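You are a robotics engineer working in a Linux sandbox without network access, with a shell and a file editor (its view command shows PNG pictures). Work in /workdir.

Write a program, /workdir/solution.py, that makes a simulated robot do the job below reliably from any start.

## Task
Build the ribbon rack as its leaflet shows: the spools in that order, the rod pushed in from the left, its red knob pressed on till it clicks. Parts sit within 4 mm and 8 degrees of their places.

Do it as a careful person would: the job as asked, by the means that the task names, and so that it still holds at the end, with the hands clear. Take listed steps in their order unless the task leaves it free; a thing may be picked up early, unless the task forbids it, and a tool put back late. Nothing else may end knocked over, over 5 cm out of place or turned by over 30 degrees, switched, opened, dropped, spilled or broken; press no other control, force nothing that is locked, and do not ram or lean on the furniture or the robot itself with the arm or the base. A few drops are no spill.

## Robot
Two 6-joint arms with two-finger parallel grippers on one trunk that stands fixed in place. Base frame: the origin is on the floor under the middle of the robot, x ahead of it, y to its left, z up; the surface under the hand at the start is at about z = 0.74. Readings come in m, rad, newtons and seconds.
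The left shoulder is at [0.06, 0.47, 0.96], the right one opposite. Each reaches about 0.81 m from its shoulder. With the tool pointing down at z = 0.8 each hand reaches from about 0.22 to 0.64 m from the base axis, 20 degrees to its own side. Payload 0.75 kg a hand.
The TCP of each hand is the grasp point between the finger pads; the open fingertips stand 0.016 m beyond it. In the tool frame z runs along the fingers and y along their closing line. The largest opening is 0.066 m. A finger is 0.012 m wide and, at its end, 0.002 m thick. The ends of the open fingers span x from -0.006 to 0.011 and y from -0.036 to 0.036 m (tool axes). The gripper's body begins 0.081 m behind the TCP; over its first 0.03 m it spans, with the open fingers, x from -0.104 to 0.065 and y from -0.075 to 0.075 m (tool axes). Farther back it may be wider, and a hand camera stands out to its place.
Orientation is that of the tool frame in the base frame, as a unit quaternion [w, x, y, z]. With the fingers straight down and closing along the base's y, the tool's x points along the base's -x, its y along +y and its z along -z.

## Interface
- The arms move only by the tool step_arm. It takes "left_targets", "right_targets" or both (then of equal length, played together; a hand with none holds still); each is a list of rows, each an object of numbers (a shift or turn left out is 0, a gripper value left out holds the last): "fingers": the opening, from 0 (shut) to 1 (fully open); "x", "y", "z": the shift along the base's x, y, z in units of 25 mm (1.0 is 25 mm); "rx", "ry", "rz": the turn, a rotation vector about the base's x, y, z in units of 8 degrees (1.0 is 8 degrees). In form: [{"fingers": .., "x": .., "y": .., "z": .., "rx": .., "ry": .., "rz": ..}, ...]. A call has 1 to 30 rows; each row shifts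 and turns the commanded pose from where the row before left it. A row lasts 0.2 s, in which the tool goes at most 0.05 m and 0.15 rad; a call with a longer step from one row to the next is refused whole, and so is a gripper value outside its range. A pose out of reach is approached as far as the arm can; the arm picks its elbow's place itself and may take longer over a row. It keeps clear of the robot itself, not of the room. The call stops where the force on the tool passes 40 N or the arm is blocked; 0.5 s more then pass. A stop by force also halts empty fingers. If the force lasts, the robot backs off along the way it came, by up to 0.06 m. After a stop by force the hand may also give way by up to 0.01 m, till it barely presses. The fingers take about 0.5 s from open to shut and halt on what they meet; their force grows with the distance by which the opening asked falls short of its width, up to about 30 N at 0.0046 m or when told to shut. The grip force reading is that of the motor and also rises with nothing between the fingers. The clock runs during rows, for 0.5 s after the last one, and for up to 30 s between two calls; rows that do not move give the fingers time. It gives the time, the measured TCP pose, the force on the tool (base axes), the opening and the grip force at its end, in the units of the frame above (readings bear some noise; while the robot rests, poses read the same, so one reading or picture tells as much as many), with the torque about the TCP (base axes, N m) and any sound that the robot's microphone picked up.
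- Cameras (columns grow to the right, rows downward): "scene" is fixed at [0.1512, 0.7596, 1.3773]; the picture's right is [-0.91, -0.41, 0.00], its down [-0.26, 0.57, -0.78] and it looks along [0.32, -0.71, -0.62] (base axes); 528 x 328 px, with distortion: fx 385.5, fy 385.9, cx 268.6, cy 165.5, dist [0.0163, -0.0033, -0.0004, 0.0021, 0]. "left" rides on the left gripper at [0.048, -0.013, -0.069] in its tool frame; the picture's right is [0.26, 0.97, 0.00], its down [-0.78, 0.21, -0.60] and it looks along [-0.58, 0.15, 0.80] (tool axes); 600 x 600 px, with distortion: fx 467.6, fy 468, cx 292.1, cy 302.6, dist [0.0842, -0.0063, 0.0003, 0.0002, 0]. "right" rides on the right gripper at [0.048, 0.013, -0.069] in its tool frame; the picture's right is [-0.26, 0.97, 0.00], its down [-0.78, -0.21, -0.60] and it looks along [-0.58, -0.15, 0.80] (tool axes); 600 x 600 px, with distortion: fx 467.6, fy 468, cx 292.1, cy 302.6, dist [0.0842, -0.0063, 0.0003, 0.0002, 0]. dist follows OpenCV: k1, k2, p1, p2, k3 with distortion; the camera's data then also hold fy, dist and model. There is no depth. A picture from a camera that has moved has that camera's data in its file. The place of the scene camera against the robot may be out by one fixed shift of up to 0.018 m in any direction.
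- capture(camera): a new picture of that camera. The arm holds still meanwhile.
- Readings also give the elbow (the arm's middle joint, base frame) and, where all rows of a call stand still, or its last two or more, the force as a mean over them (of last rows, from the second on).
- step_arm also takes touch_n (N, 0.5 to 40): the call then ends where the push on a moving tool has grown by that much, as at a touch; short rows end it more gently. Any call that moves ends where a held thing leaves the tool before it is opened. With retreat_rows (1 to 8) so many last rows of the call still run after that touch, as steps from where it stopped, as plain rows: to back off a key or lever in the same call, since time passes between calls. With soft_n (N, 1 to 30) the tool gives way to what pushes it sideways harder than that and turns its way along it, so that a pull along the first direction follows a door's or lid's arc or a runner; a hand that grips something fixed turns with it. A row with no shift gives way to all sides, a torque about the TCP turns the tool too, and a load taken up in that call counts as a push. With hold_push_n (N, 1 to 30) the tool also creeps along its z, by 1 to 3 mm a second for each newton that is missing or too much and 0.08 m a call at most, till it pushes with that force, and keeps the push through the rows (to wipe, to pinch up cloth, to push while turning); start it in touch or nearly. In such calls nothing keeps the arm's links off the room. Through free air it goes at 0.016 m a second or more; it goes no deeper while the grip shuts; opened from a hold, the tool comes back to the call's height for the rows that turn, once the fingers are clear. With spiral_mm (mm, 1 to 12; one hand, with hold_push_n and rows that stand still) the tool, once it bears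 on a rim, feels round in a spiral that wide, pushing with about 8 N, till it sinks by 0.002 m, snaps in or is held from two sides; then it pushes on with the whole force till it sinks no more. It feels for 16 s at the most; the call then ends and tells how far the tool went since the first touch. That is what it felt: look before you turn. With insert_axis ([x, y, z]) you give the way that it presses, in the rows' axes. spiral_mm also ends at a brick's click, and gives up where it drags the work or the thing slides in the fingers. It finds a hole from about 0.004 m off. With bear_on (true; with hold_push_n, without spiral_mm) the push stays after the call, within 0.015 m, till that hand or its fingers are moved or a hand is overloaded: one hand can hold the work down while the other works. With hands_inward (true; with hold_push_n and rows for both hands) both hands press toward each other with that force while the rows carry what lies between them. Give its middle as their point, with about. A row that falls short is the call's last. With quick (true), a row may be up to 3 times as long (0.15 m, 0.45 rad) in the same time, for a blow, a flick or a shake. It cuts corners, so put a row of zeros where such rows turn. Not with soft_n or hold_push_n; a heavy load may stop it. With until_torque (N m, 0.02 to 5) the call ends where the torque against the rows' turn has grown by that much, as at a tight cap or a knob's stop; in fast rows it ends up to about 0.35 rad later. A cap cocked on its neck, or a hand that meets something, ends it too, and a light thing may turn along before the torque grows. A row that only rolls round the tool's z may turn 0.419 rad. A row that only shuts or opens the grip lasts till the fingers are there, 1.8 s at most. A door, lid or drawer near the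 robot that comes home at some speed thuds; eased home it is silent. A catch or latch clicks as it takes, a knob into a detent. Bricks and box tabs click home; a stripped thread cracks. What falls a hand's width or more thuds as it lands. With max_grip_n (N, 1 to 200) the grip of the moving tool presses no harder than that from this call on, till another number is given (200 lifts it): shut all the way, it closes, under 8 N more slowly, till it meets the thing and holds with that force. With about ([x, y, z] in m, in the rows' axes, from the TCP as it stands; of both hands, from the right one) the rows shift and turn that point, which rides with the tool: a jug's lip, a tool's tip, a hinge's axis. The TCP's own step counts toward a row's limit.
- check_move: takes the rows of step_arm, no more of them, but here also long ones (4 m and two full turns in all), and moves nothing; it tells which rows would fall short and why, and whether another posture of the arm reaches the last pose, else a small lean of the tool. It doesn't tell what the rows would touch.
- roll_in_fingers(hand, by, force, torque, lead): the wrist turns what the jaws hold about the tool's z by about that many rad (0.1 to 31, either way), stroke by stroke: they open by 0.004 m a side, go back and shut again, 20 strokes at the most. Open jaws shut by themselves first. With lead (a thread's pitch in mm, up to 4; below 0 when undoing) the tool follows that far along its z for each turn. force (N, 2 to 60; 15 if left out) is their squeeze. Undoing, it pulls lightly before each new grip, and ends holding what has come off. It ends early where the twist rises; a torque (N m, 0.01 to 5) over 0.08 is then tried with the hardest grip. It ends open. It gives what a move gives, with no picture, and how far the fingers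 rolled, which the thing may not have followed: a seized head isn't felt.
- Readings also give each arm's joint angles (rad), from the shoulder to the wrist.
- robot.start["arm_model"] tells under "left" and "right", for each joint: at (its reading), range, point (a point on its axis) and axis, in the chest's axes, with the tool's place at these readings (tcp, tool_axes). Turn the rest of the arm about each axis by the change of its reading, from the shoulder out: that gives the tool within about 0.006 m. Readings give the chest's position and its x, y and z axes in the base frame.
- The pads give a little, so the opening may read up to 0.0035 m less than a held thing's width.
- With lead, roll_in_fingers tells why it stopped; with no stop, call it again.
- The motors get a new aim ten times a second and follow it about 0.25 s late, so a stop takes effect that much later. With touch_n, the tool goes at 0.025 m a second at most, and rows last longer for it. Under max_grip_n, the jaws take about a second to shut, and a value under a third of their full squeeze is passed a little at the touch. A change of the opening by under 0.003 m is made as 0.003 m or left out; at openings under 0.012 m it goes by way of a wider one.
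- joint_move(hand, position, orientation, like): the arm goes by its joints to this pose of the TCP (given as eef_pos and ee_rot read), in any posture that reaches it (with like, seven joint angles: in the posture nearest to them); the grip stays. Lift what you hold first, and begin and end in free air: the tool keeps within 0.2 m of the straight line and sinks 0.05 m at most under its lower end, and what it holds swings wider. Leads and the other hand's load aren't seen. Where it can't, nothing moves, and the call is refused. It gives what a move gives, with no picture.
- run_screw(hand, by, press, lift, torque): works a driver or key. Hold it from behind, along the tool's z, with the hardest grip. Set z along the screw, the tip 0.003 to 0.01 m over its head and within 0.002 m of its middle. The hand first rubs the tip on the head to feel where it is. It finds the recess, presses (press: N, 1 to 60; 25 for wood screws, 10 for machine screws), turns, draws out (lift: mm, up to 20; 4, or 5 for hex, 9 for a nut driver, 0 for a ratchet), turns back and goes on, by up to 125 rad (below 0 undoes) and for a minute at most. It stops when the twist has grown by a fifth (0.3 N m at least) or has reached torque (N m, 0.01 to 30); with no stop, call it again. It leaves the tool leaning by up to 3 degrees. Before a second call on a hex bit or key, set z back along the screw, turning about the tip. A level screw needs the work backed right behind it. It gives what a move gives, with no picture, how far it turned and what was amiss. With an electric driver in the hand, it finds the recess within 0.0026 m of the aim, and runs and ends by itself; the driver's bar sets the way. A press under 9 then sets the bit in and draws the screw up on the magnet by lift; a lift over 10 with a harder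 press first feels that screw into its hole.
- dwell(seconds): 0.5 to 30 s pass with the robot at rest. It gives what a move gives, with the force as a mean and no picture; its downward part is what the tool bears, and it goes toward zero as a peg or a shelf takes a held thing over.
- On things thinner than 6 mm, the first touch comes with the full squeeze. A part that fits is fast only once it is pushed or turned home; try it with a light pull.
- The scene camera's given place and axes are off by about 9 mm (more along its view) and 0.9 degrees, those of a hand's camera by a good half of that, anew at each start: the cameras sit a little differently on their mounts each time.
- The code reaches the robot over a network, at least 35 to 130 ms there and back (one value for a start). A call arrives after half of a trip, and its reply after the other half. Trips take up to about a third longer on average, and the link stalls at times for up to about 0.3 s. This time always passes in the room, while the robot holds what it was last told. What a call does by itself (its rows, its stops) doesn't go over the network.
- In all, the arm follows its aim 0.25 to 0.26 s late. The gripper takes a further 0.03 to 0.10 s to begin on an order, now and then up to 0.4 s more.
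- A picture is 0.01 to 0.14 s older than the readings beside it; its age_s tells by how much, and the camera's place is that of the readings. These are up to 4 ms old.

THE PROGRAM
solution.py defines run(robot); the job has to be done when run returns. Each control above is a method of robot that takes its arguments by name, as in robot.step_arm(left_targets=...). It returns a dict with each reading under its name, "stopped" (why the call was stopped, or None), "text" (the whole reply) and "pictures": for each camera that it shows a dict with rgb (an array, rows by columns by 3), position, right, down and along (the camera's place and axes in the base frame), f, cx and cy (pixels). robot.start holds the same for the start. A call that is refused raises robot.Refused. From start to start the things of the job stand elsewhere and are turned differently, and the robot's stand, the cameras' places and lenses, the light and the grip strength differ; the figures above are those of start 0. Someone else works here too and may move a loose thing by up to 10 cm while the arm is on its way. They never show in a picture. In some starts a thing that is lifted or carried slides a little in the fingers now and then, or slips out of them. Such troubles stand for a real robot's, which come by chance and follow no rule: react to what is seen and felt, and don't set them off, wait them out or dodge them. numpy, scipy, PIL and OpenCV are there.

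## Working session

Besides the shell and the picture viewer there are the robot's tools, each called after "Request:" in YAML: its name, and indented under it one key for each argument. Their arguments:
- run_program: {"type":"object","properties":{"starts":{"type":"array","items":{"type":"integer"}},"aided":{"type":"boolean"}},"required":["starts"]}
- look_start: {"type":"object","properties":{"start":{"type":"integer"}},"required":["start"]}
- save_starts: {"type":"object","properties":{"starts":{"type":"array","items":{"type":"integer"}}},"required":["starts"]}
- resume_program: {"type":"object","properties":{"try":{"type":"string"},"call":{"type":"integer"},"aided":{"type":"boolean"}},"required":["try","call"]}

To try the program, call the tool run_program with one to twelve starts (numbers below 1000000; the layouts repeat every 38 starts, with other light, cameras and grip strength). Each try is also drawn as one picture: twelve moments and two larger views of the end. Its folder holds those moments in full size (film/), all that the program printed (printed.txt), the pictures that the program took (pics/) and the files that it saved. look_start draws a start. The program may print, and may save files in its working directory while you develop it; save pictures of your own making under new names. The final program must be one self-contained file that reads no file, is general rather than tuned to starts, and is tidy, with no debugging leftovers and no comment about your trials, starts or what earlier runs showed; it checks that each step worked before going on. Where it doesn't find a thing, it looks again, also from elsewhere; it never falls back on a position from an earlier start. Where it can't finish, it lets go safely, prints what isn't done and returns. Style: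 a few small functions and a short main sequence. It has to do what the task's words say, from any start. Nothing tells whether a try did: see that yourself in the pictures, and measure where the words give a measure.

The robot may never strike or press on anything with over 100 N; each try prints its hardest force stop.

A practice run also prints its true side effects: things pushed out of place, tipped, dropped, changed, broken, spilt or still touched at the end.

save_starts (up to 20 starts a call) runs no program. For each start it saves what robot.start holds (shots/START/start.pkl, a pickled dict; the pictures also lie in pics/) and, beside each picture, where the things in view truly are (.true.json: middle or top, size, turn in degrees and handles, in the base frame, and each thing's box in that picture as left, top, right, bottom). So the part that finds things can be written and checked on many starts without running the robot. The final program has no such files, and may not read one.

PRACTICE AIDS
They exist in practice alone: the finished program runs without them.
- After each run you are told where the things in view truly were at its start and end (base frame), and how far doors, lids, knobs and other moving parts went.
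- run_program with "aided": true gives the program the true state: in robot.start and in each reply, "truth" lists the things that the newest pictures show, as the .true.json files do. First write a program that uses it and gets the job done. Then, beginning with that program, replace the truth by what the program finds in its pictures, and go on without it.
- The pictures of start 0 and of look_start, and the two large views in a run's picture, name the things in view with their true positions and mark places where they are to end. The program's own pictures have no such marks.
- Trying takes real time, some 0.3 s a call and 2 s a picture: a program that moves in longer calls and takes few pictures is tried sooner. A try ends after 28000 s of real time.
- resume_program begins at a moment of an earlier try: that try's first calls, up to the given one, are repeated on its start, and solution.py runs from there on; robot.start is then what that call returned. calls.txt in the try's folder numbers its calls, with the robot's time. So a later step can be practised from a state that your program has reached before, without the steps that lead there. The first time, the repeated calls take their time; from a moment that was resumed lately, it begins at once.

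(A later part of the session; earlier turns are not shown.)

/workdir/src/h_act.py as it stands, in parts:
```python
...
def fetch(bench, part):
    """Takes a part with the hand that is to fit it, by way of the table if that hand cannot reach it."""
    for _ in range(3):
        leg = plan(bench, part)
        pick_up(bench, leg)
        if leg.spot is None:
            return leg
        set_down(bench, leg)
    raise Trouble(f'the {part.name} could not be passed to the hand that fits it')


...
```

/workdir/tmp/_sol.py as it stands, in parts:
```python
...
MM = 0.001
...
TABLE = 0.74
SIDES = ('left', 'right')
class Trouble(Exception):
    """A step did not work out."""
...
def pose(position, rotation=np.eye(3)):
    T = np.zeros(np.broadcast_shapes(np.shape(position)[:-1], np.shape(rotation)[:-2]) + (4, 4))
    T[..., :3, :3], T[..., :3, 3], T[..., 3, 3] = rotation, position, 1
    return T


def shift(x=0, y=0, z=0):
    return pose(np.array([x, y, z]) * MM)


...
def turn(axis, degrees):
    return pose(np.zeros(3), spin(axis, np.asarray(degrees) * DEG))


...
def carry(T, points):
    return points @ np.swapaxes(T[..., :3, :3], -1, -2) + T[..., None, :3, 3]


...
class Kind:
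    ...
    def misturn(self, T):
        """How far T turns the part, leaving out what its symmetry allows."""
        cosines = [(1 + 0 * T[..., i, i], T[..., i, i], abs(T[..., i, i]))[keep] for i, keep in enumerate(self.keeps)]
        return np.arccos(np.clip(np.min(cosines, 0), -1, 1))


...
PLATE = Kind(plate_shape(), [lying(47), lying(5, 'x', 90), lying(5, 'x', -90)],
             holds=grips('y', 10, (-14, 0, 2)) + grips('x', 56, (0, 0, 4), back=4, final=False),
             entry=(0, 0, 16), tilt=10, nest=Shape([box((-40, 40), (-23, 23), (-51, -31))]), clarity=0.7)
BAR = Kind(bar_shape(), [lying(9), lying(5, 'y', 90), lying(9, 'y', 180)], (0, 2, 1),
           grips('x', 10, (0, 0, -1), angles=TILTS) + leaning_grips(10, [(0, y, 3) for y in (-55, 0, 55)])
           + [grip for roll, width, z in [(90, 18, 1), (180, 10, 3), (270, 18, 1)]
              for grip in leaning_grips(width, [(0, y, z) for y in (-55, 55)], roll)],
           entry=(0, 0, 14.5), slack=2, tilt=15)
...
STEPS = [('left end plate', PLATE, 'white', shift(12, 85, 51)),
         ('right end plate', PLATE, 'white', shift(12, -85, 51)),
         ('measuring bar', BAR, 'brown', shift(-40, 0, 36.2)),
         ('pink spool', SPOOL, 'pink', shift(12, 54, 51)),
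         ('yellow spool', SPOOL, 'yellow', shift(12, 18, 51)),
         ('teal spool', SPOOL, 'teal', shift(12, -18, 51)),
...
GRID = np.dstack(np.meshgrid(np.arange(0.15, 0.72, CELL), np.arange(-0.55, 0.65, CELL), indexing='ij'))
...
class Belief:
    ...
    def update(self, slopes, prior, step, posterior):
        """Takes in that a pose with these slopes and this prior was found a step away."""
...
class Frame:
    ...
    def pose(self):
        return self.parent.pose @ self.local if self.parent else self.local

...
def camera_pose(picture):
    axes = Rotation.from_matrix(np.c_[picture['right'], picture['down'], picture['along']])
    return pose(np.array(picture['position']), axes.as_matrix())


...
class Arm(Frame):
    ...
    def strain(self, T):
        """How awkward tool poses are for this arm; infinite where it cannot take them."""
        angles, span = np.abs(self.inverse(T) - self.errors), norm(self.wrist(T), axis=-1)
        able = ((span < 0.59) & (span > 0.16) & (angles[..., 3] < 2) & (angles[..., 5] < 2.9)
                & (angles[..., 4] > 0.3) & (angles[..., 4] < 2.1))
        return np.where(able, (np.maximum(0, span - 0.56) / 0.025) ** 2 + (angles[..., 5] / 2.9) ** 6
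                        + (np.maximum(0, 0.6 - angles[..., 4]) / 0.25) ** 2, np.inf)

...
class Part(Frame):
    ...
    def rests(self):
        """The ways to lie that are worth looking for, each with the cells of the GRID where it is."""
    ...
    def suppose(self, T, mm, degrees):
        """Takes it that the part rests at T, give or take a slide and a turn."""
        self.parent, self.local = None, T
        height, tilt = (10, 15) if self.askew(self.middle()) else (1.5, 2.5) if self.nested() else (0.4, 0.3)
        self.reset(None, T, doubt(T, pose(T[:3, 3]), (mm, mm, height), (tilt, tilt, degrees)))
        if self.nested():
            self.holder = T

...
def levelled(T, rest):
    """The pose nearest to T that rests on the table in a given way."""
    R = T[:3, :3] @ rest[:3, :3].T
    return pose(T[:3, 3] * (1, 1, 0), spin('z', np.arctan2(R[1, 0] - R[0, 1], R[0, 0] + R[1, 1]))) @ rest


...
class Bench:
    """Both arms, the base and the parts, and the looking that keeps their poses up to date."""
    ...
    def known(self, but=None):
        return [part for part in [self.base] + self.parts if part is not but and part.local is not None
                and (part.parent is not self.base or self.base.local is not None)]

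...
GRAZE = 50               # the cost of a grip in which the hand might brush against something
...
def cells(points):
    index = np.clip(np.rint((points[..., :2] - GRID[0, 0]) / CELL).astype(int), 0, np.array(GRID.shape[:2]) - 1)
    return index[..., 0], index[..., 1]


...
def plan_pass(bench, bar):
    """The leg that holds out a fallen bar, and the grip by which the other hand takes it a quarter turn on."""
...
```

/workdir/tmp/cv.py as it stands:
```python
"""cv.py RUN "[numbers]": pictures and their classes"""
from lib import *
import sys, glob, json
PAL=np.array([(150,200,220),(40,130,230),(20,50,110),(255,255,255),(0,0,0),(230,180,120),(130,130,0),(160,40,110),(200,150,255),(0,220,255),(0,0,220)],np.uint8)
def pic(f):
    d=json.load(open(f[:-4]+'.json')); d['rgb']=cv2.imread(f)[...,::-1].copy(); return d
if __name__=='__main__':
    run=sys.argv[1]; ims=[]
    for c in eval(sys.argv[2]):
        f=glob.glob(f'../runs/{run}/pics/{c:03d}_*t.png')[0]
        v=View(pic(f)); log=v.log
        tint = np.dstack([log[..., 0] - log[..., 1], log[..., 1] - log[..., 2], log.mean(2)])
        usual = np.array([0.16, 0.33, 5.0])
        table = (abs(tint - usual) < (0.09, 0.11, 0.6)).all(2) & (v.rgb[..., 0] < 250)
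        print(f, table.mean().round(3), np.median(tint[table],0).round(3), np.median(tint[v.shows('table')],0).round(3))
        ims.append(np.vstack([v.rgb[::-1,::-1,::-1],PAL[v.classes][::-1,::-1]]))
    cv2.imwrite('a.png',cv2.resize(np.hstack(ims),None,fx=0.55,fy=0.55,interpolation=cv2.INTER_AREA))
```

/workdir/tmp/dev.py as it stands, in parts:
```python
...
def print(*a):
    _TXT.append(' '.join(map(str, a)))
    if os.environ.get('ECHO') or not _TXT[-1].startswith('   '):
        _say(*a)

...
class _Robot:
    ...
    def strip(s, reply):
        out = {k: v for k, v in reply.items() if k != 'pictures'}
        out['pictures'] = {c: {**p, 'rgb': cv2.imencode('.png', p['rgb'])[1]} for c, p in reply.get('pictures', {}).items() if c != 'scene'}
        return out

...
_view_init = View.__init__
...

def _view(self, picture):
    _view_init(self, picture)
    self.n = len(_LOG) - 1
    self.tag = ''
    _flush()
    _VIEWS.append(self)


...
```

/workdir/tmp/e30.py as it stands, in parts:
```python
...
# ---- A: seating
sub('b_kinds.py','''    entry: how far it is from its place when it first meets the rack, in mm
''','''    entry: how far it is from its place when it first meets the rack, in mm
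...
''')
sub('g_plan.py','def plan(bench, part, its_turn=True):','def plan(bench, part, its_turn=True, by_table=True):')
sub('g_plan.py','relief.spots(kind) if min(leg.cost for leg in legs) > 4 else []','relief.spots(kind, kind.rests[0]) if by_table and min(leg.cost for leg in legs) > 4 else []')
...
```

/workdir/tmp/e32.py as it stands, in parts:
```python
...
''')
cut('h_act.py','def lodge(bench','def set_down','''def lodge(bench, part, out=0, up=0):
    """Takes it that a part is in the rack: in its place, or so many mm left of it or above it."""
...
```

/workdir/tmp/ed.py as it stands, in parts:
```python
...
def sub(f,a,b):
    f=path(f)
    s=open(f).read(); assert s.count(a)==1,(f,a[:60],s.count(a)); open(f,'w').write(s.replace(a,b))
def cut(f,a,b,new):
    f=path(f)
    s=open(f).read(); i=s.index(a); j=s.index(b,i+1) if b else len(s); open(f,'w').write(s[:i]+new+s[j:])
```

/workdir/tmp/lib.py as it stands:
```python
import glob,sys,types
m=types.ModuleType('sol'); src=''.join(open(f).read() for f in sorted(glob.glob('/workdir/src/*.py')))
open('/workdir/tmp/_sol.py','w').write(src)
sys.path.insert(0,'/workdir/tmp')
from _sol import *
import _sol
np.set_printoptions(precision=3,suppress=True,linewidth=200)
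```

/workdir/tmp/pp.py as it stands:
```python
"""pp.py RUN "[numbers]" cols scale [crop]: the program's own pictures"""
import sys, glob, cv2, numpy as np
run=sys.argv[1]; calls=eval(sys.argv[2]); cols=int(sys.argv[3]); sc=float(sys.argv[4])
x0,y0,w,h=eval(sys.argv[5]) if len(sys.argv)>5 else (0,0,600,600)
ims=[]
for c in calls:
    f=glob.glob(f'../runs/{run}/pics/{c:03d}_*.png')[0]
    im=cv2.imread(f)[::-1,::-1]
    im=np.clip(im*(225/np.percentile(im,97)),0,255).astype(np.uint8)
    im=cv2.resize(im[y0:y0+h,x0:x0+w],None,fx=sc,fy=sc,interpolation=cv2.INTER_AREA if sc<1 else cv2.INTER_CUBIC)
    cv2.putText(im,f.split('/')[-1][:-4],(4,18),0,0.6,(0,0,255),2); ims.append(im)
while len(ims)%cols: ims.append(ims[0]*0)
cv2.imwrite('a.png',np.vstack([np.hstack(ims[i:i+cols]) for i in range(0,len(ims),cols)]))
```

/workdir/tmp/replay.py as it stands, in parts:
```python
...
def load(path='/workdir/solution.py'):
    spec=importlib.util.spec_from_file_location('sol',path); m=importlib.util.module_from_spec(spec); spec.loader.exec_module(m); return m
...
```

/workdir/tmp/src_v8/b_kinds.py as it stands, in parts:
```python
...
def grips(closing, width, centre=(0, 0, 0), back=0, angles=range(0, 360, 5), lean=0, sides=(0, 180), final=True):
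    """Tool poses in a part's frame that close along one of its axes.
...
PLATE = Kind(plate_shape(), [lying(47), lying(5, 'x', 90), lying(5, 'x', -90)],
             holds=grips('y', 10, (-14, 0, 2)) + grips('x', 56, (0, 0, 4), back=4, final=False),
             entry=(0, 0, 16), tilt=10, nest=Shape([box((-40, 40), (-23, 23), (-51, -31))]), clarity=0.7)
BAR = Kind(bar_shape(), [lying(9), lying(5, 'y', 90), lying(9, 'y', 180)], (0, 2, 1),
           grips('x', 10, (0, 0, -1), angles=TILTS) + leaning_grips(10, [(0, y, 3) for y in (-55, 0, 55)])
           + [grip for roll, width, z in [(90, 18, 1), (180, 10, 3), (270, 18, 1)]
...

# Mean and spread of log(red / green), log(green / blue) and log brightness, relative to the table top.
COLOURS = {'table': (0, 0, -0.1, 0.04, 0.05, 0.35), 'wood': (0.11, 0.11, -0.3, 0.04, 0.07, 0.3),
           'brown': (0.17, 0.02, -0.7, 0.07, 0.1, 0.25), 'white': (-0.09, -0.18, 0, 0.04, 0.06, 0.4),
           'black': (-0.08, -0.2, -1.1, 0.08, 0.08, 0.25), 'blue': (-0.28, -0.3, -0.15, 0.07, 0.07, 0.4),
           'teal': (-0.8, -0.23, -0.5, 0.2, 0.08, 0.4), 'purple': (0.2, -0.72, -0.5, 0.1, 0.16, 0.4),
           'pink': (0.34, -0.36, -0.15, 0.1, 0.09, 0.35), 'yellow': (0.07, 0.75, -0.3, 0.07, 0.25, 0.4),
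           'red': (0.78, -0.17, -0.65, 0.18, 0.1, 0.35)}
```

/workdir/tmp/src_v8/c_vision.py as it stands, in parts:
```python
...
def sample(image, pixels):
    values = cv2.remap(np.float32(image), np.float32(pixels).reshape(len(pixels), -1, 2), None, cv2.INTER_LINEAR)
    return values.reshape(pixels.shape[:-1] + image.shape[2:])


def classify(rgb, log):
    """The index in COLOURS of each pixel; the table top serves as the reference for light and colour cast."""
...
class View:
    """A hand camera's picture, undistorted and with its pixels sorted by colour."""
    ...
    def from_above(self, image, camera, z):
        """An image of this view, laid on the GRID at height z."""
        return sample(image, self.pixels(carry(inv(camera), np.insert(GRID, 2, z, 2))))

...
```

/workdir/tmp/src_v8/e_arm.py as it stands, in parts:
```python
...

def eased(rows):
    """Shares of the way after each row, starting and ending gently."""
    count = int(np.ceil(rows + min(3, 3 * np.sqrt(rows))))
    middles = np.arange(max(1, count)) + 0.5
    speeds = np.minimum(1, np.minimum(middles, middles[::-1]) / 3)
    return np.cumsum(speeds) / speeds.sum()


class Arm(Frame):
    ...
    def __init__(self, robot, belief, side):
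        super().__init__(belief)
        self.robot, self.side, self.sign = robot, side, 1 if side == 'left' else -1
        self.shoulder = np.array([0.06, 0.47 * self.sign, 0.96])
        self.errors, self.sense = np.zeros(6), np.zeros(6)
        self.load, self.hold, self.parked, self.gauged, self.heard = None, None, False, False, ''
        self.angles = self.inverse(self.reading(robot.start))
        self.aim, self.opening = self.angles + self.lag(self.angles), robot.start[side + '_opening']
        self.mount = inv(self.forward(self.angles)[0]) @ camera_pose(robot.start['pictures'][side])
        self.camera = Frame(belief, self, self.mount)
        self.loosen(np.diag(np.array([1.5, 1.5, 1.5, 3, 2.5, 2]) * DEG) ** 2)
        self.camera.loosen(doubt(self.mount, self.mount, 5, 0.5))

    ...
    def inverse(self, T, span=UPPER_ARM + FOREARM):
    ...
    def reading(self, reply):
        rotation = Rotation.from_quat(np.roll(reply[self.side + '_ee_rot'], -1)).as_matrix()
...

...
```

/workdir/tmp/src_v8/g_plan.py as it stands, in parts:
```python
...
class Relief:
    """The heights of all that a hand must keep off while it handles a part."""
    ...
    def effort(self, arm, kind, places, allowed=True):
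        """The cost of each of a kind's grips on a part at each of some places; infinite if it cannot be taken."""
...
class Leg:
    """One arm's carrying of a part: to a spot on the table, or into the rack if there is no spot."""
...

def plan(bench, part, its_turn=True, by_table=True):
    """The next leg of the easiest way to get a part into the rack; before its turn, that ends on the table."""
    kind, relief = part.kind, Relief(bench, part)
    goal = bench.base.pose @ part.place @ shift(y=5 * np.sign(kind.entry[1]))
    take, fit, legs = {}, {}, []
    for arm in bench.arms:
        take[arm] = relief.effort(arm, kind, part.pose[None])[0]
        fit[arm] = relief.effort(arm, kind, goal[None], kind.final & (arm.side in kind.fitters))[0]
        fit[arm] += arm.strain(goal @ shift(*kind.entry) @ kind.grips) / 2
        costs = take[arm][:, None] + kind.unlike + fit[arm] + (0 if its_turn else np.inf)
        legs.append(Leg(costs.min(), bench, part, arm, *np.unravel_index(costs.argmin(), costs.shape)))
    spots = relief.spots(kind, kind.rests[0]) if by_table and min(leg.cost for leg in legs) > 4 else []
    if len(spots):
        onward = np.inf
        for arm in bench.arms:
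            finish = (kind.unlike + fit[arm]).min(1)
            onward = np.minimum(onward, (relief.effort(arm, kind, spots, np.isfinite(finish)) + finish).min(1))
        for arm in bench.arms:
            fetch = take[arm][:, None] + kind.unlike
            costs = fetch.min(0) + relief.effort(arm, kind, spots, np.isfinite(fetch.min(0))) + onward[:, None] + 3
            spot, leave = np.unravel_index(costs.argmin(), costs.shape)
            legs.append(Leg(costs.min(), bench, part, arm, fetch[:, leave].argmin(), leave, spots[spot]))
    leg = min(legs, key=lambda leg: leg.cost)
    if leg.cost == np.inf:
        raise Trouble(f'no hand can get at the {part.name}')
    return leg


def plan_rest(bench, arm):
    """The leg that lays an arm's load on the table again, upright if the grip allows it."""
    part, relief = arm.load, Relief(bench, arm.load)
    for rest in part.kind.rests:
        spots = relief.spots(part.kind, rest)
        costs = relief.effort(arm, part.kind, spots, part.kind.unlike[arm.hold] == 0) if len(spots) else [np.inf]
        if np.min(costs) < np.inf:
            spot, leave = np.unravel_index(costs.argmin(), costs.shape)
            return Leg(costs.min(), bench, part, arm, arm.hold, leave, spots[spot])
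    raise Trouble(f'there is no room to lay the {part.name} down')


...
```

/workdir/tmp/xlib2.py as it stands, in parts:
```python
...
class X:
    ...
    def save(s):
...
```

```bash
cd /workdir/tmp && nproc && cat > cast.py <<'EOF'
from cv import *
from multiprocessing import Pool
import pickle
runs={}
for d in sorted(glob.glob('../runs/*_start*')):
    s=int(d.split('start')[-1])
    n=len(glob.glob(d+'/pics/*t.png'))
    if n>runs.get(s,(30,))[0]: runs[s]=(n,d)
def one(item):
    s,(n,d)=item; out={}
    for side in SIDES:
        rows=[]
        for f in sorted(glob.glob(d+f'/pics/*{side}.png'))[:9]:
            p=pic(f); rgb=p['rgb']
            log=np.log(cv2.GaussianBlur(np.float32(rgb),(0,0),0.8)+12)
            tint = np.dstack([log[..., 0] - log[..., 1], log[..., 1] - log[..., 2], log.mean(2)])
            cam=camera_pose(p)
            pts=carry(inv(cam),np.insert(GRID[::2,::2],2,TABLE,2)).reshape(-1,3)
            px=np.rint(pts[:,:2]/pts[:,2:]*p['f']+(p['cx'],p['cy'])).astype(int)
            ok=(pts[:,2]>0)&(px>=0).all(1)&(px<600).all(1)
            g=GRID[::2,::2].reshape(-1,2)[ok]
            rows.append(np.float32(np.c_[g,tint[px[ok,1],px[ok,0]]]))
        out[s,side]=rows
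    return out
if __name__=='__main__':
    D={}
    with Pool(4) as P:
        for o in P.map(one,runs.items()): D.update(o)
    pickle.dump(D,open('cast.pkl','wb'))
    out=[]
    for (s,side),rows in D.items():
        if not rows: continue
        t=np.concatenate(rows); t=t[(t[:,0]>0.24)&(t[:,0]<0.6)&(t[:,1]>-0.2)&(t[:,1]<0.35)&(t[:,4]>4.3)][:,2:]
        m=np.median(t,0)
        for _ in range(4): m=np.median(t[(abs(t-m)<(0.09,0.11,0.6)).all(1)],0)
        out.append((s,side=='left',*m,(abs(t-m)<(0.04,0.05,0.35)).all(1).mean()))
    out=np.array(out); np.save('cast.npy',out)
    print(len(out)); print(np.percentile(out[:,2:],[0,1,5,25,50,75,95,99,100],axis=0)); print(out[:,2:5].std(0), np.corrcoef(out[:,2:5].T))
    d=abs(out[:,2:5]-(0.16,0.33,5.0))/(0.09,0.11,0.6)
    for i in np.argsort(-d.max(1))[:16]: print(out[i])
EOF
time python3 cast.py
```

```text
2
222
[[0.018 0.187 4.693 0.319]
 [0.077 0.218 4.769 0.495]
 [0.098 0.241 4.858 0.553]
 [0.131 0.272 4.948 0.607]
 [0.148 0.296 5.024 0.656]
 [0.167 0.315 5.088 0.698]
 [0.194 0.345 5.191 0.747]
 [0.247 0.366 5.271 0.766]
 [0.263 0.375 5.416 0.773]]
[0.032 0.032 0.105] [[ 1.     0.724 -0.204]
 [ 0.724  1.    -0.178]
 [-0.204 -0.178  1.   ]]
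[3090.       0.       0.018    0.187    5.086    0.689]
[1045.       1.       0.263    0.342    4.901    0.697]
[1040.       1.       0.094    0.207    5.225    0.614]
[1036.       1.       0.078    0.216    5.035    0.689]
[1097.       0.       0.252    0.375    5.189    0.489]
[2015.       1.       0.249    0.349    4.892    0.773]
[3070.       0.       0.142    0.223    5.266    0.561]
[1036.       0.       0.073    0.238    5.077    0.673]
[3065.       0.       0.103    0.224    4.959    0.614]
[1057.       1.       0.077    0.266    5.077    0.609]
[1040.       0.       0.114    0.229    5.289    0.651]
[3.    1.    0.121 0.234 4.879 0.757]
[15.     1.     0.12   0.234  4.916  0.58 ]
[1043.       1.       0.102    0.236    5.026    0.696]
[1043.       0.       0.097    0.236    5.112    0.691]
[2090.       1.       0.237    0.322    4.957    0.693]
real	1m25.867s
user	1m58.187s
sys	0m6.001s
```

```bash
cd /workdir/tmp && cat ed.py && grep -n "View(\|classify\|camera_pose" ../src/*.py *.py | grep -v "^_sol\|^final_\|^vis\|^e[0-9]" | head -40; sed -n 1,60p ../src/c_vision.py; python3 pp.py 042_start3093 "$(ls ../runs/042_start3093/pics/*t.png | sed 's/.*pics.//; s/_.*//; s/^0*//' | tail -30 | head -12 | paste -sd, | sed 's/^/[/; s/$/]/')" 4 0.5
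```

```text
import os
def path(f): return f if f.startswith('/') else '/workdir/'+f if '/' in f else '/workdir/src/'+f
def sub(f,a,b):
    f=path(f)
    s=open(f).read(); assert s.count(a)==1,(f,a[:60],s.count(a)); open(f,'w').write(s.replace(a,b))
def cut(f,a,b,new):
    f=path(f)
    s=open(f).read(); i=s.index(a); j=s.index(b,i+1) if b else len(s); open(f,'w').write(s[:i]+new+s[j:])
../src/c_vision.py:14:def classify(rgb, log):
../src/c_vision.py:40:        self.classes = classify(self.rgb, self.log)
../src/e_arm.py:18:def camera_pose(picture):
../src/e_arm.py:42:        self.mount = inv(self.forward(self.angles)[0]) @ camera_pose(robot.start['pictures'][side])
../src/e_arm.py:107:        self.note(camera_pose(picture) @ inv(self.mount))
../src/e_arm.py:108:        return View(picture)
basefit.py:21:        e=L[i]; v=View(e[2]['pictures'][e[1]]); v.run=run;v.i=i; v.W=pose((*B,0.74)); v.O=inv(v.T)@v.W; v.rd=e[3]; v.h=e[1]; views.append(v)
cast.py:17:            cam=camera_pose(p)
chk.py:9:    p=st['pictures']['right']; v=View(p); M=inv(pose(st['right_eef_pos'],quatR(st['right_ee_rot'])))@v.T
cl.py:6:    v=View(p); return [v.rgb[::-1,::-1,::-1],PAL[v.classes][::-1,::-1]]
cls.py:7:def classify(v):
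cls.py:22:        v=View(pickle.load(open(f'/workdir/shots/{s}/start.pkl','rb'))['pictures'][h]); classify(v); ims+=[v.rgb[...,::-1],PAL[v.cls]]
cls.py:24:        e=pickle.load(open(f'/workdir/runs/{run}/log.pkl','rb'))[i]; v=View(e[2]['pictures'][e[1]]); classify(v); ims+=[v.rgb[...,::-1],PAL[v.cls]]
col.py:13:        print(run,h,[ (np.exp(table(View(e[2]['pictures'][h])))-12).round().astype(int).tolist() for e in L if e[1]==h][:14])
col.py:18:        v=View(st['pictures'][h]); t=table(v); out.append((np.exp(t)-12).round())
cv.py:11:        v=View(pic(f)); log=v.log
f1.py:6:    e=L[i]; v=View(e[2]['pictures'][e[1]]); print(i,e[1],e[3][e[1]+'_opening'])
ff.py:16:    v=View(r.start['pictures'][side])
ff2.py:14:            fit,up=b.fit(arm,View(p),finger_shape(arm.opening,-34),'black',g,sl)
fingfit.py:10:    e=L[i]; h=e[1]; v=View(e[2]['pictures'][h]); v.h=h; v.op=e[3][h+'_opening']*1e3
hb.py:14:    C=m.inv(m.camera_pose(pic)); us=[]
lb.py:19:    pic=r['pictures'][side]; arm.note(m.camera_pose(pic)@m.inv(arm.mount)); v=m.View(pic)
main_survey.py:5:        view = View(bench.robot.start['pictures'][arm.side])
platefit.py:6:def V(e): return View(e[2]['pictures'][e[1]])
shapes.py:7:    e=LG[r][i]; v=View(e[2]['pictures'][e[1]]); classify(v); v.free=v.valid&~darkmask(v); return v
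t1.py:10:        v=m.View(Rb.start['pictures'][arm.side]); b.fit_fingers(arm,v); b.scan(arm,v); print(time.time()-t)


# ---------------------------------------------------------------- pictures

CELL = 0.0025
GRID = np.dstack(np.meshgrid(np.arange(0.15, 0.72, CELL), np.arange(-0.55, 0.65, CELL), indexing='ij'))


def sample(image, pixels):
    values = cv2.remap(np.float32(image), np.float32(pixels).reshape(len(pixels), -1, 2), None, cv2.INTER_LINEAR)
    return values.reshape(pixels.shape[:-1] + image.shape[2:])


def classify(rgb, log):
    """The index in COLOURS of each pixel; the table top serves as the reference for light and colour cast."""
    tint = np.dstack([log[..., 0] - log[..., 1], log[..., 1] - log[..., 2], log.mean(2)])
    usual = np.array([0.16, 0.33, 5.0])
    table = (abs(tint - usual) < (0.09, 0.11, 0.6)).all(2) & (rgb[..., 0] < 250)
    tint -= np.median(np.r_[tint[table], [usual] * 1000], 0)
    clipped = (rgb > 250) & (True, True, False)
    costs = []
    for colour in np.float32(list(COLOURS.values())):
        off = (tint - colour[:3]) / colour[3:]
        off[clipped & (off < 0)] = 0
        costs.append(np.einsum('ijk,ijk->ij', off, off) + 2 * np.log(colour[3:].prod()))
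    return np.argmin(costs, 0)


class View:
    """A hand camera's picture, undistorted and with its pixels sorted by colour."""

    def __init__(self, picture):
        self.focus = np.array([picture['f'], picture.get('fy', picture['f'])])
        self.centre = np.array([picture['cx'], picture['cy']])
        lens = np.r_[np.c_[np.diag(self.focus), self.centre], [(0, 0, 1)]], np.array(picture.get('dist', [0.0] * 5))
        self.rgb = cv2.undistort(picture['rgb'], *lens)
        filled = cv2.undistort(np.ones(self.rgb.shape[:2], np.float32), *lens)
        self.valid = cv2.erode(filled, np.ones((7, 7)), borderValue=0) > 0.99
        self.log = np.log(cv2.GaussianBlur(np.float32(self.rgb), (0, 0), 0.8) + 12)
        self.classes = classify(self.rgb, self.log)

    def pixels(self, points):
        return points[..., :2] / np.maximum(points[..., 2:], 1e-3) * self.focus + self.centre

    def rays(self, pixels):
        return np.c_[(pixels - self.centre) / self.focus, np.ones(len(pixels))]

    def shows(self, colour):
        return self.valid & (self.classes == list(COLOURS).index(colour))

    def mask(self, colour):
        """1 where the colour shows, -1 where another does, 0 on fingers, in deep shade, on gloss and outside."""
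        unclear = ~self.valid | self.shows('black') | self.shows('white') & (colour == 'brown')
        return np.float32(np.where(self.shows(colour), 1, unclear - 1.0))

    def from_above(self, image, camera, z):
        """An image of this view, laid on the GRID at height z."""
        return sample(image, self.pixels(carry(inv(camera), np.insert(GRID, 2, z, 2))))

    def table_top(self, camera):
```

View /workdir/tmp/a.png

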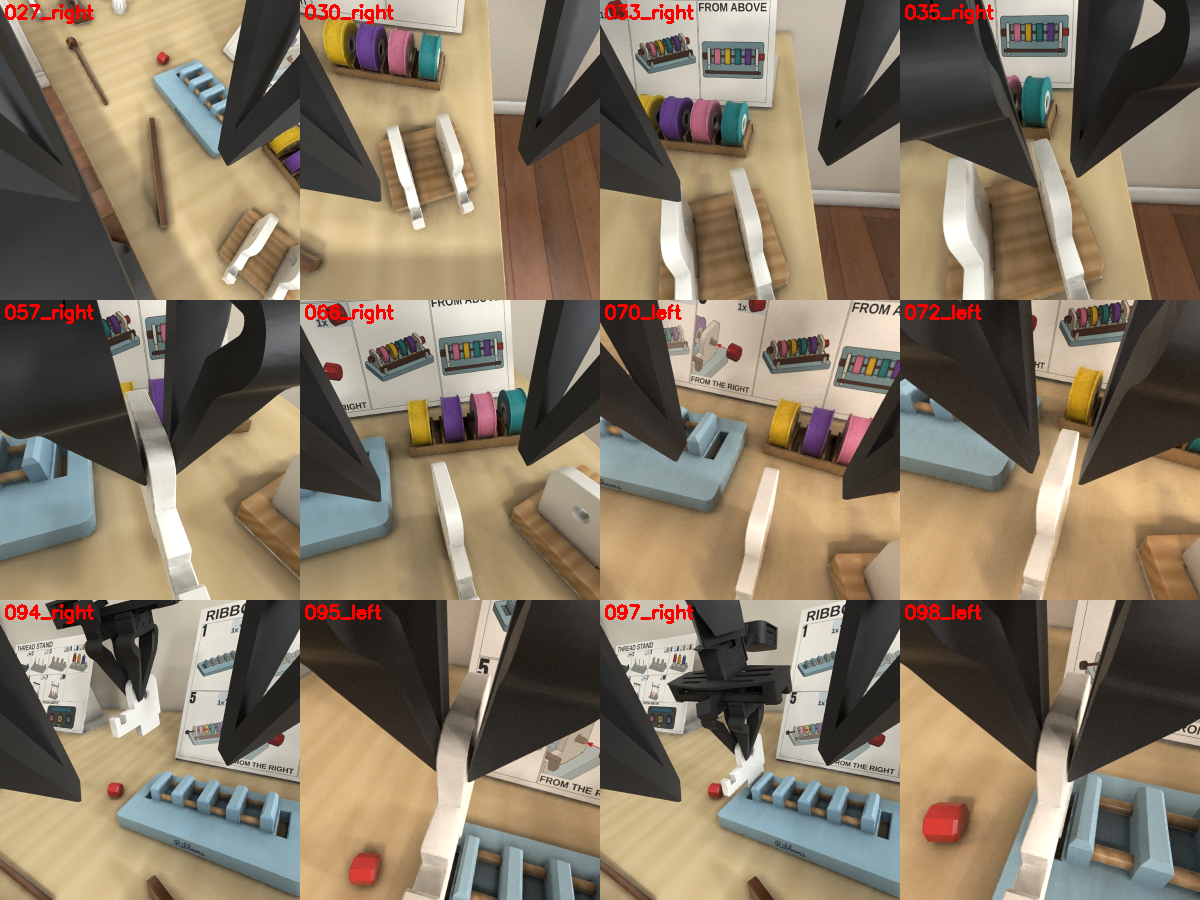

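```bash
cd /workdir/tmp && python3 - <<'EOF'
from ed import *
cut('c_vision.py','def classify','    clipped =','''def classify(rgb, tint, usual):
    """The index in COLOURS of each pixel; the table top serves as the reference for light and colour cast."""
    table = (abs(tint - usual) < (0.09, 0.11, 0.6)).all(2) & (rgb[..., 0] < 250)
    tint = tint - np.float32(np.median(np.r_[tint[table], [usual] * 1000], 0))
''')
sub('c_vision.py','''    """A hand camera's picture, undistorted and with its pixels sorted by colour."""

    def __init__(self, picture):
''','''    """A hand camera's picture, undistorted and with its pixels sorted by colour.

    tints gathers the light, warm tints that this camera has seen on the middle of the table; most are the table's own.
    """

    def __init__(self, picture, tints):
''')
sub('c_vision.py','''        self.classes = classify(self.rgb, self.log)
''','''        tint = np.dstack([-np.diff(self.log), self.log.mean(2)])
        middle = self.from_above(tint, camera_pose(picture), TABLE)[40:180:4, 140:360:4]
        tints.append(middle[(middle > (-0.1, 0.1, 4.4)).all(2)])
        self.classes = classify(self.rgb, tint, np.median(np.concatenate(tints), 0))
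''')
s=open('/workdir/src/e_arm.py').read()
i=s.index('def camera_pose'); j=s.index('def eased')
fn=s[i:j]
sub('e_arm.py',fn,'')
sub('c_vision.py','def sample(image',fn+'def sample(image')
sub('e_arm.py','return View(picture)','return View(picture, self.tints)')
sub('e_arm.py',"        self.angles = self.inverse(self.reading(robot.start))\n","        self.angles, self.tints = self.inverse(self.reading(robot.start)), [[TABLE_TINT] * 100]\n")
sub('b_kinds.py',"# Mean and spread of log(red / green), log(green / blue) and log brightness, relative to the table top.\n","# A tint is log(red / green), log(green / blue) and log brightness. The table top's, under neutral light:\nTABLE_TINT = (0.15, 0.3, 5.0)\n# Mean and spread of each colour's tint, relative to the table top's.\n")
sub('/workdir/tmp/dev.py','''def _view(self, picture):
    _view_init(self, picture)''','''def _view(self, picture, tints):
    _view_init(self, picture, tints)''')
sub('/workdir/tmp/cv.py',"v=View(pic(f)); log=v.log","v=View(pic(f),TINTS); log=v.log")
sub('/workdir/tmp/cv.py',"    run=sys.argv[1]; ims=[]","    run=sys.argv[1]; ims=[]; TINTS=[[TABLE_TINT]*100]")
EOF
python3 cv.py 042_start3090 "[2,26,37,45]"; cp a.png b.png
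ls ../runs/042_start3093/pics/*t.png | sed 's/.*pics.//' | tail -16 | paste -sd' '
python3 pp.py 042_start3093 "$(ls ../runs/042_start3093/pics/*t.png | sed 's/.*pics.//; s/_.*//; s/^0*//' | tail -12 | head -8 | paste -sd, | sed 's/^/[/; s/$/]/')" 4 0.55; tail -45 ../runs/042_start3093/calls.txt | paste -sd';'
```

```text
../runs/042_start3090/pics/002_right.png 0.038 [0.13  0.246 4.544] [0.018 0.187 5.089]
../runs/042_start3090/pics/026_right.png 0.031 [0.116 0.248 4.655] [0.018 0.185 5.079]
../runs/042_start3090/pics/037_right.png 0.036 [0.129 0.246 4.619] [0.018 0.186 5.174]
../runs/042_start3090/pics/045_right.png 0.035 [0.16  0.242 4.503] [0.017 0.185 5.082]
121_left.png 125_right.png 127_right.png 130_right.png 156_right.png 158_right.png 161_right.png 165_right.png 167_right.png 171_right.png 173_right.png 177_right.png 179_right.png 183_right.png 185_right.png 189_right.png
115 219.9 s step_arm;116 220.7 s step_arm;117 221.5 s step_arm;118 222.4 s step_arm;119 223.2 s step_arm;120 224.0 s step_arm;121 225.0 s step_arm;122 227.0 s step_arm;123 229.5 s step_arm;124 230.3 s step_arm;125 231.1 s step_arm;126 231.9 s step_arm;127 232.9 s step_arm;128 235.4 s step_arm;129 237.4 s step_arm;130 237.5 s capture;131 240.4 s step_arm;132 240.5 s capture;133 272.5 s step_arm;134 272.6 s capture;135 303.4 s step_arm;136 304.2 s step_arm;137 304.4 s capture;138 306.0 s step_arm;139 306.1 s capture;140 336.9 s step_arm;141 337.8 s step_arm;142 337.9 s capture;143 339.9 s step_arm;144 340.0 s capture;145 370.8 s step_arm;146 371.6 s step_arm;147 371.7 s capture;148 373.6 s step_arm;149 373.7 s capture;150 404.7 s step_arm;151 405.6 s step_arm;152 405.7 s capture;153 407.7 s step_arm;154 407.8 s capture;155 438.6 s step_arm;156 439.4 s step_arm;157 439.5 s capture;158 443.8 s step_arm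;159 446.9 s step_arm
```

View /workdir/tmp/b.png

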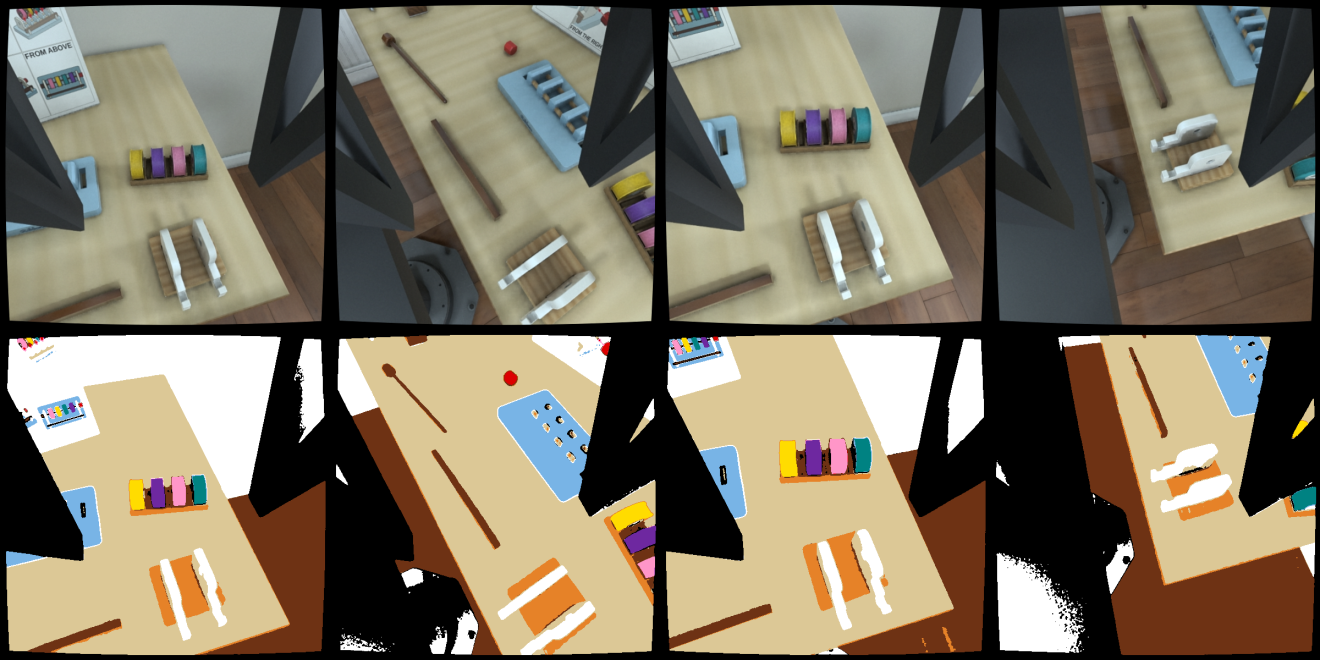

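View /workdir/tmp/a.png

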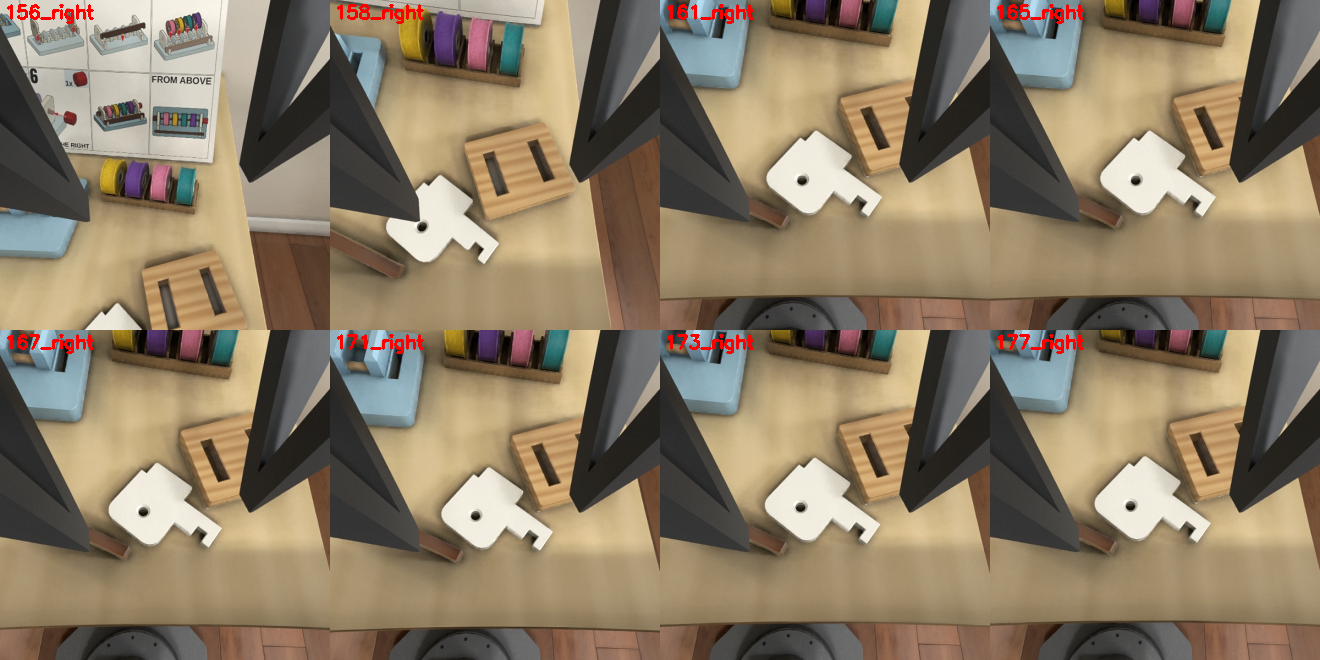

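```bash
cd /workdir/tmp && cp -r ../src src_v9 && python3 - <<'EOF'
from ed import *
cut('g_plan.py','def plan(bench','def plan_rest','''def plan(bench, part, its_turn=True, by_table=True):
    """The next leg of the easiest way to get a part into the rack; before its turn, that ends on the table.

    The way may lead over a spot where the part is stood upright, and before that over one where it is laid as it lies.
    """
    kind, relief = part.kind, Relief(bench, part)
    goal = bench.base.pose @ part.place @ shift(y=5 * np.sign(kind.entry[1]))
    take, finish, legs = {}, {}, []
    for arm in bench.arms:
        take[arm] = relief.effort(arm, kind, part.pose[None])[0][:, None] + kind.unlike
        fit = relief.effort(arm, kind, goal[None], kind.final & (arm.side in kind.fitters))[0]
        fit += arm.strain(goal @ shift(*kind.entry) @ kind.grips) / 2
        costs = take[arm] + fit + (0 if its_turn else np.inf)
        legs.append(Leg(costs.min(), bench, part, arm, *np.unravel_index(costs.argmin(), costs.shape)))
        finish[arm] = (kind.unlike + fit).min(1)
    as_it_lies = min(kind.rests, key=lambda rest: kind.misturn(inv(levelled(part.pose, rest)) @ part.pose))
    for rest, easy in [(kind.rests[0], 4), (as_it_lies, 20)] * by_table:
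        spots = relief.spots(kind, rest) if min(leg.cost for leg in legs) > easy else []
        if not len(spots):
            continue
        efforts = {arm: relief.effort(arm, kind, spots) for arm in bench.arms}
        onward = np.min([(efforts[arm] + finish[arm]).min(1) for arm in bench.arms], 0)[:, None] + 3
        for arm in bench.arms:
            costs = take[arm].min(0) + efforts[arm] + onward
            spot, leave = np.unravel_index(costs.argmin(), costs.shape)
            legs.append(Leg(costs.min(), bench, part, arm, take[arm][:, leave].argmin(), leave, spots[spot]))
            finish[arm] = np.minimum(finish[arm], (kind.unlike + (efforts[arm] + onward).min(0)).min(1))
    leg = min(legs, key=lambda leg: leg.cost)
    if leg.cost == np.inf:
        raise Trouble(f'no hand can get at the {part.name}')
    return leg


''')
sub('h_act.py',"""    for _ in range(3):
        leg = plan(bench, part)
        pick_up""","""    for _ in range(4):
        leg = plan(bench, part)
        pick_up""")
EOF
cat main_drop.py; cat t_pass.py; ls ../runs/041_start3070/*.pkl | head -30; free -g
```

```text
# ---- dev: emulated drops and moved things
LIMIT = 3000
_send0, _locate0 = Arm.send, Bench.locate
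_D = {}


def _setup(bench):
    if not _D:
        rng = np.random.default_rng(int(bench.robot.start['pictures']['left']['rgb'].astype(np.int64).sum()))
        order = rng.permutation(9)
        _D.update(rng=rng, drop={bench.parts[i]: int(rng.integers(1, 5)) for i in order[:NDROP]}, move={bench.parts[i] for i in order[NDROP:NDROP + NMOVE]}, bench=bench)
        print('PLAN drop', {p.name: k for p, k in _D['drop'].items()}, 'move', [p.name for p in _D['move']])


def _send(self, rows, touching=False, opening=None):
    part = self.load
    if part is not None and part in _D.get('drop', {}) and opening is None and self.opening > 0.003 and not (part.kind is ROD and _D['bench'].parts[-1].handled):
        near = norm((inv(_D['bench'].base.pose @ part.place) @ part.pose)[:3, 3] / MM - part.kind.entry) < 16
        if _D['drop'][part] <= 0 or near:
            del _D['drop'][part]
            k = int(_D['rng'].integers(0, len(rows))) if not near else 0
            _send0(self, rows[:k] or [{}], False)
            tipped = 0
            if not near and carry(part.pose, part.kind.shape.corners)[:, 2].min() > TABLE + 0.02 and part.kind not in (BAR, ROD):
                for _ in range(20):
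                    tipped = _D['rng'].uniform(25, 45) * _D['rng'].choice([-1, 1])
                    T = shift(z=15) @ self.pose @ turn('x', tipped)
                    if np.isfinite(self.strain(T)) and T[2, 3] > TABLE + 0.07:
                        _send0(self, self.rows(self.line(T, 15)))
                        break
                    tipped = 0
            low = carry(part.pose, part.kind.shape.corners)[:, 2].min()
            print('DROP', part.name, 'at', (part.middle() * 1e3).round(), 'rel base', ((part.middle() - _D['bench'].base.middle()) * 1e3).round(), 'low', round((low - TABLE) * 1e3), 'tipped', round(tipped))
            _send0(self, [{}, {}], True, self.opening + 0.005)
            _send0(self, [{}], True, 0)
            raise Trouble('emulated drop')
        _D['drop'][part] -= 1
    return _send0(self, rows, touching, opening)


def _locate1(bench, part):
    _setup(bench)
    _locate0(bench, part)
    if part in _D['move'] and not part.handled:
        _D['move'].discard(part)
        a = _D['rng'].uniform(0, 6.28)
        d = _D['rng'].uniform(20, 90) * np.array([np.cos(a), np.sin(a)])
        print('MOVE', part.name, d.round())
        c = pose(part.middle())
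        part.suppose(shift(*d) @ c @ turn('z', _D['rng'].uniform(-25, 25)) @ inv(c) @ part.pose, 1, 1)


Arm.send, Bench.locate = _send, _locate1
NDROP, NMOVE = 3, 1
import sys,pickle,glob,types
sys.path.insert(0,'/workdir')
import importlib.util,numpy as np,cv2
spec=importlib.util.spec_from_file_location('s','/workdir/solution.py');S=importlib.util.module_from_spec(spec);spec.loader.exec_module(S)
for run in sorted(glob.glob('/workdir/runs/033_*')):
    n=[l for l in open(run+'/log.txt') if '== locate' in l and 'measuring bar' in l][-1].split('#')[1].split()[0]
    S.RESUME=f'{run}/ck_{int(n):03d}.pkl'
    st=pickle.load(open(S.RESUME,'rb'))['start']
    r=types.SimpleNamespace(start={**st,'pictures':{c:{**p,'rgb':cv2.imdecode(p['rgb'],1)} for c,p in st['pictures'].items()}})
    b=S.Bench(r);S._restore(b);bar=b.parts[2]
    if bar.local is None: continue
    T0=bar.pose
    for roll,dz in((90,-4),(180,0),(270,-4)):
        bar.suppose(S.shift(z=dz)@T0@S.turn('y',roll),1,1)
        try:
            leg,taker,grip=S.plan_pass(b,bar)
            A,B=leg.spot@S.BAR.grips[leg.take],leg.spot@S.BAR.grips[grip]
            print(run[-4:],roll,leg.arm.side,round(leg.cost,1),S._tilt(bar.pose@S.BAR.grips[leg.take]),'|',S._tilt(A),leg.arm.inverse(A)[3:].round(1),'|',S._tilt(B),taker.inverse(B)[3:].round(1))
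        except S.Trouble as t: print(run[-4:],roll,t,bar.middle().round(3))
../runs/041_start3070/ck_002.pkl
../runs/041_start3070/ck_018.pkl
../runs/041_start3070/ck_099.pkl
../runs/041_start3070/ck_150.pkl
../runs/041_start3070/ck_204.pkl
../runs/041_start3070/ck_293.pkl
../runs/041_start3070/ck_377.pkl
../runs/041_start3070/ck_431.pkl
../runs/041_start3070/ck_484.pkl
../runs/041_start3070/ck_587.pkl
../runs/041_start3070/log.pkl
               total        used        free      shared  buff/cache   available
Mem:               3           0           2           0           1           3
Swap:              0           0           0
```

```bash
cd /workdir/tmp && cat > mc.py <<'EOF'
"""mc.py "[part numbers]" N: plans for random fallen poses"""
from lib import *
import pickle,glob,time,types,resource,collections
def bench_from(f):
    d=pickle.load(open(f,'rb')); st=d['start']
    r=types.SimpleNamespace(start={**st,'pictures':{c:{**p,'rgb':cv2.imdecode(p['rgb'],1)} for c,p in st['pictures'].items()}})
    b=Bench(r); fs=[b.left,b.right,b.left.camera,b.right.camera,b.base]+b.parts
    for f,s in zip(fs,d['frames']): f.__dict__.update({k: fs[v[1]] if isinstance(v,tuple) and v[:1]==('frame',) else v for k,v in s.items()})
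    b.belief.spread[:],b.bare=d['spread'],d['bare']
    return b
def ck(run,name):
    n=[l for l in open(run+'/log.txt') if '== locate' in l and l.strip().endswith(name)][-1].split('#')[1].split()[0]
    return f'{run}/ck_{int(n):03d}.pkl'
if __name__=='__main__':
  rng=np.random.default_rng(1)
  for i in eval(sys.argv[1]):
    res=collections.Counter(); ts=[]
    for run in sorted(glob.glob('/workdir/runs/041_*')):
        b=bench_from(ck(run,STEPS[i][0])); part=b.parts[i]
        if part.local is None: continue
        src=part.middle(); goal=(b.base.pose@part.place)[:3,3]; part.handled=True
        rel=Relief(b,part); n=0
        while n<int(sys.argv[2]):
            k=rng.integers(len(part.kind.rests)) if part.kind is not PLATE else rng.integers(1,3)
            p=src+(goal-src)*rng.uniform(0,1)+rng.normal(0,0.05,3); p[2]=0
            T=pose(p)@turn('z',rng.uniform(0,360))@part.kind.rests[k]
            part.suppose(T,1,1); T=pose(p-part.middle()*(1,1,0))@T; part.suppose(T,1,1)
            pts=carry(T,part.kind.shape.points)
            if (rel.known[cells(pts)]>TABLE+MM).any() or pts[:,0].min()<0.2 or pts[:,0].max()>0.62: continue
            n+=1; t=time.time()
            try:
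                if part.kind is BAR and k: leg=plan_pass(b,part)[0]; c=0
                else: leg=plan(b,part); c=leg.cost
                what='direct' if leg.spot is None else 'upright' if part.kind.misturn(inv(levelled(leg.spot,part.kind.rests[0]))@leg.spot)<0.1 else 'shift'
                what+=' graze' if c>GRAZE else ''
            except Trouble: what='NONE'
            ts.append(time.time()-t); res[int(k),what]+=1
            if what=='NONE': print('  ',run[-4:],part.name,k,(part.middle()*1e3).round(),'rel base',((part.middle()-b.base.middle())*1e3).round())
    print(STEPS[i][0],sorted(res.items()),'time %.1f max %.1f'%(np.mean(ts),max(ts)),'mem',resource.getrusage(0).ru_maxrss//1000)
EOF
(timeout 500 python3 mc.py "[1]" 5 > m1.txt 2>&1 &) ; sleep 3; timeout 500 python3 mc.py "[5]" 3; sleep 5; cat m1.txt
```

```text
   3074 teal spool 1 [523. -65. 750.] rel base [  77. -152.  -13.]
teal spool [((0, 'direct'), 15), ((0, 'upright'), 6), ((1, 'NONE'), 1), ((1, 'shift'), 9), ((1, 'shift graze'), 2), ((1, 'upright'), 3)] time 2.5 max 6.3 mem 597
```

```bash
cd /workdir/tmp && (timeout 500 python3 mc.py "[8]" 3 > m2.txt 2>&1 &) ; sleep 100; cat m1.txt m2.txt
```

```text
   3070 right end plate 2 [ 430. -116.  745.] rel base [ -17. -158.  -18.]
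   3071 right end plate 1 [441. -87. 745.] rel base [-100. -127.  -18.]
   3071 right end plate 2 [ 445. -103.  745.] rel base [ -97. -143.  -18.]
   3071 right end plate 2 [ 323. -108.  745.] rel base [-218. -148.  -18.]
   3071 right end plate 1 [ 296. -136.  745.] rel base [-245. -176.  -18.]
   3073 right end plate 2 [518. -49. 745.] rel base [129. -97. -18.]
   3073 right end plate 1 [274. -93. 745.] rel base [-114. -141.  -18.]
   3073 right end plate 2 [ 324. -118.  745.] rel base [ -64. -166.  -18.]
right end plate [((1, 'NONE'), 3), ((1, 'shift'), 21), ((1, 'shift graze'), 2), ((1, 'upright'), 8), ((2, 'NONE'), 5), ((2, 'shift'), 14), ((2, 'shift graze'), 2), ((2, 'upright'), 5)] time 1.6 max 3.8 mem 391
```

```bash
cd /workdir/tmp && cat m2.txt; python3 - <<'EOF'
from ed import *
sub('b_kinds.py',"""             holds=grips('y', 10, (-14, 0, 2)) + grips('x', 56, (0, 0, 4), back=4, final=False),
""","""             holds=grips('y', 10, (-14, 0, 2)) + grips('x', 56, (0, 0, 4), back=4, final=False)
             + grips('x', 42, (0, 0, -42), back=2, angles=(90, 270), final=False)
             + grips('z', 21.5, (-40, 0, -20.2), back=2, angles=(0, 180), final=False),
""")
EOF
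timeout 500 python3 mc.py "[1]" 5; cat m2.txt
```

```text
   3071 right end plate 1 [441. -87. 745.] rel base [-100. -127.  -18.]
   3071 right end plate 2 [ 445. -103.  745.] rel base [ -97. -143.  -18.]
   3071 right end plate 2 [ 323. -108.  745.] rel base [-218. -148.  -18.]
   3071 right end plate 1 [ 296. -136.  745.] rel base [-245. -176.  -18.]
   3073 right end plate 2 [518. -49. 745.] rel base [129. -97. -18.]
   3073 right end plate 2 [ 324. -118.  745.] rel base [ -64. -166.  -18.]
right end plate [((1, 'NONE'), 2), ((1, 'shift'), 22), ((1, 'shift graze'), 2), ((1, 'upright'), 8), ((2, 'NONE'), 4), ((2, 'shift'), 17), ((2, 'upright'), 5)] time 1.6 max 2.9 mem 392
   3076 knob 1 [368. -10. 750.] rel base [-72. -55. -14.]
knob [((0, 'direct'), 4), ((0, 'upright'), 5), ((1, 'NONE'), 1), ((1, 'shift'), 6), ((1, 'shift graze'), 1), ((1, 'upright'), 6), ((2, 'direct'), 2), ((2, 'shift'), 4), ((2, 'upright'), 7)] time 5.5 max 11.2 mem 678
```

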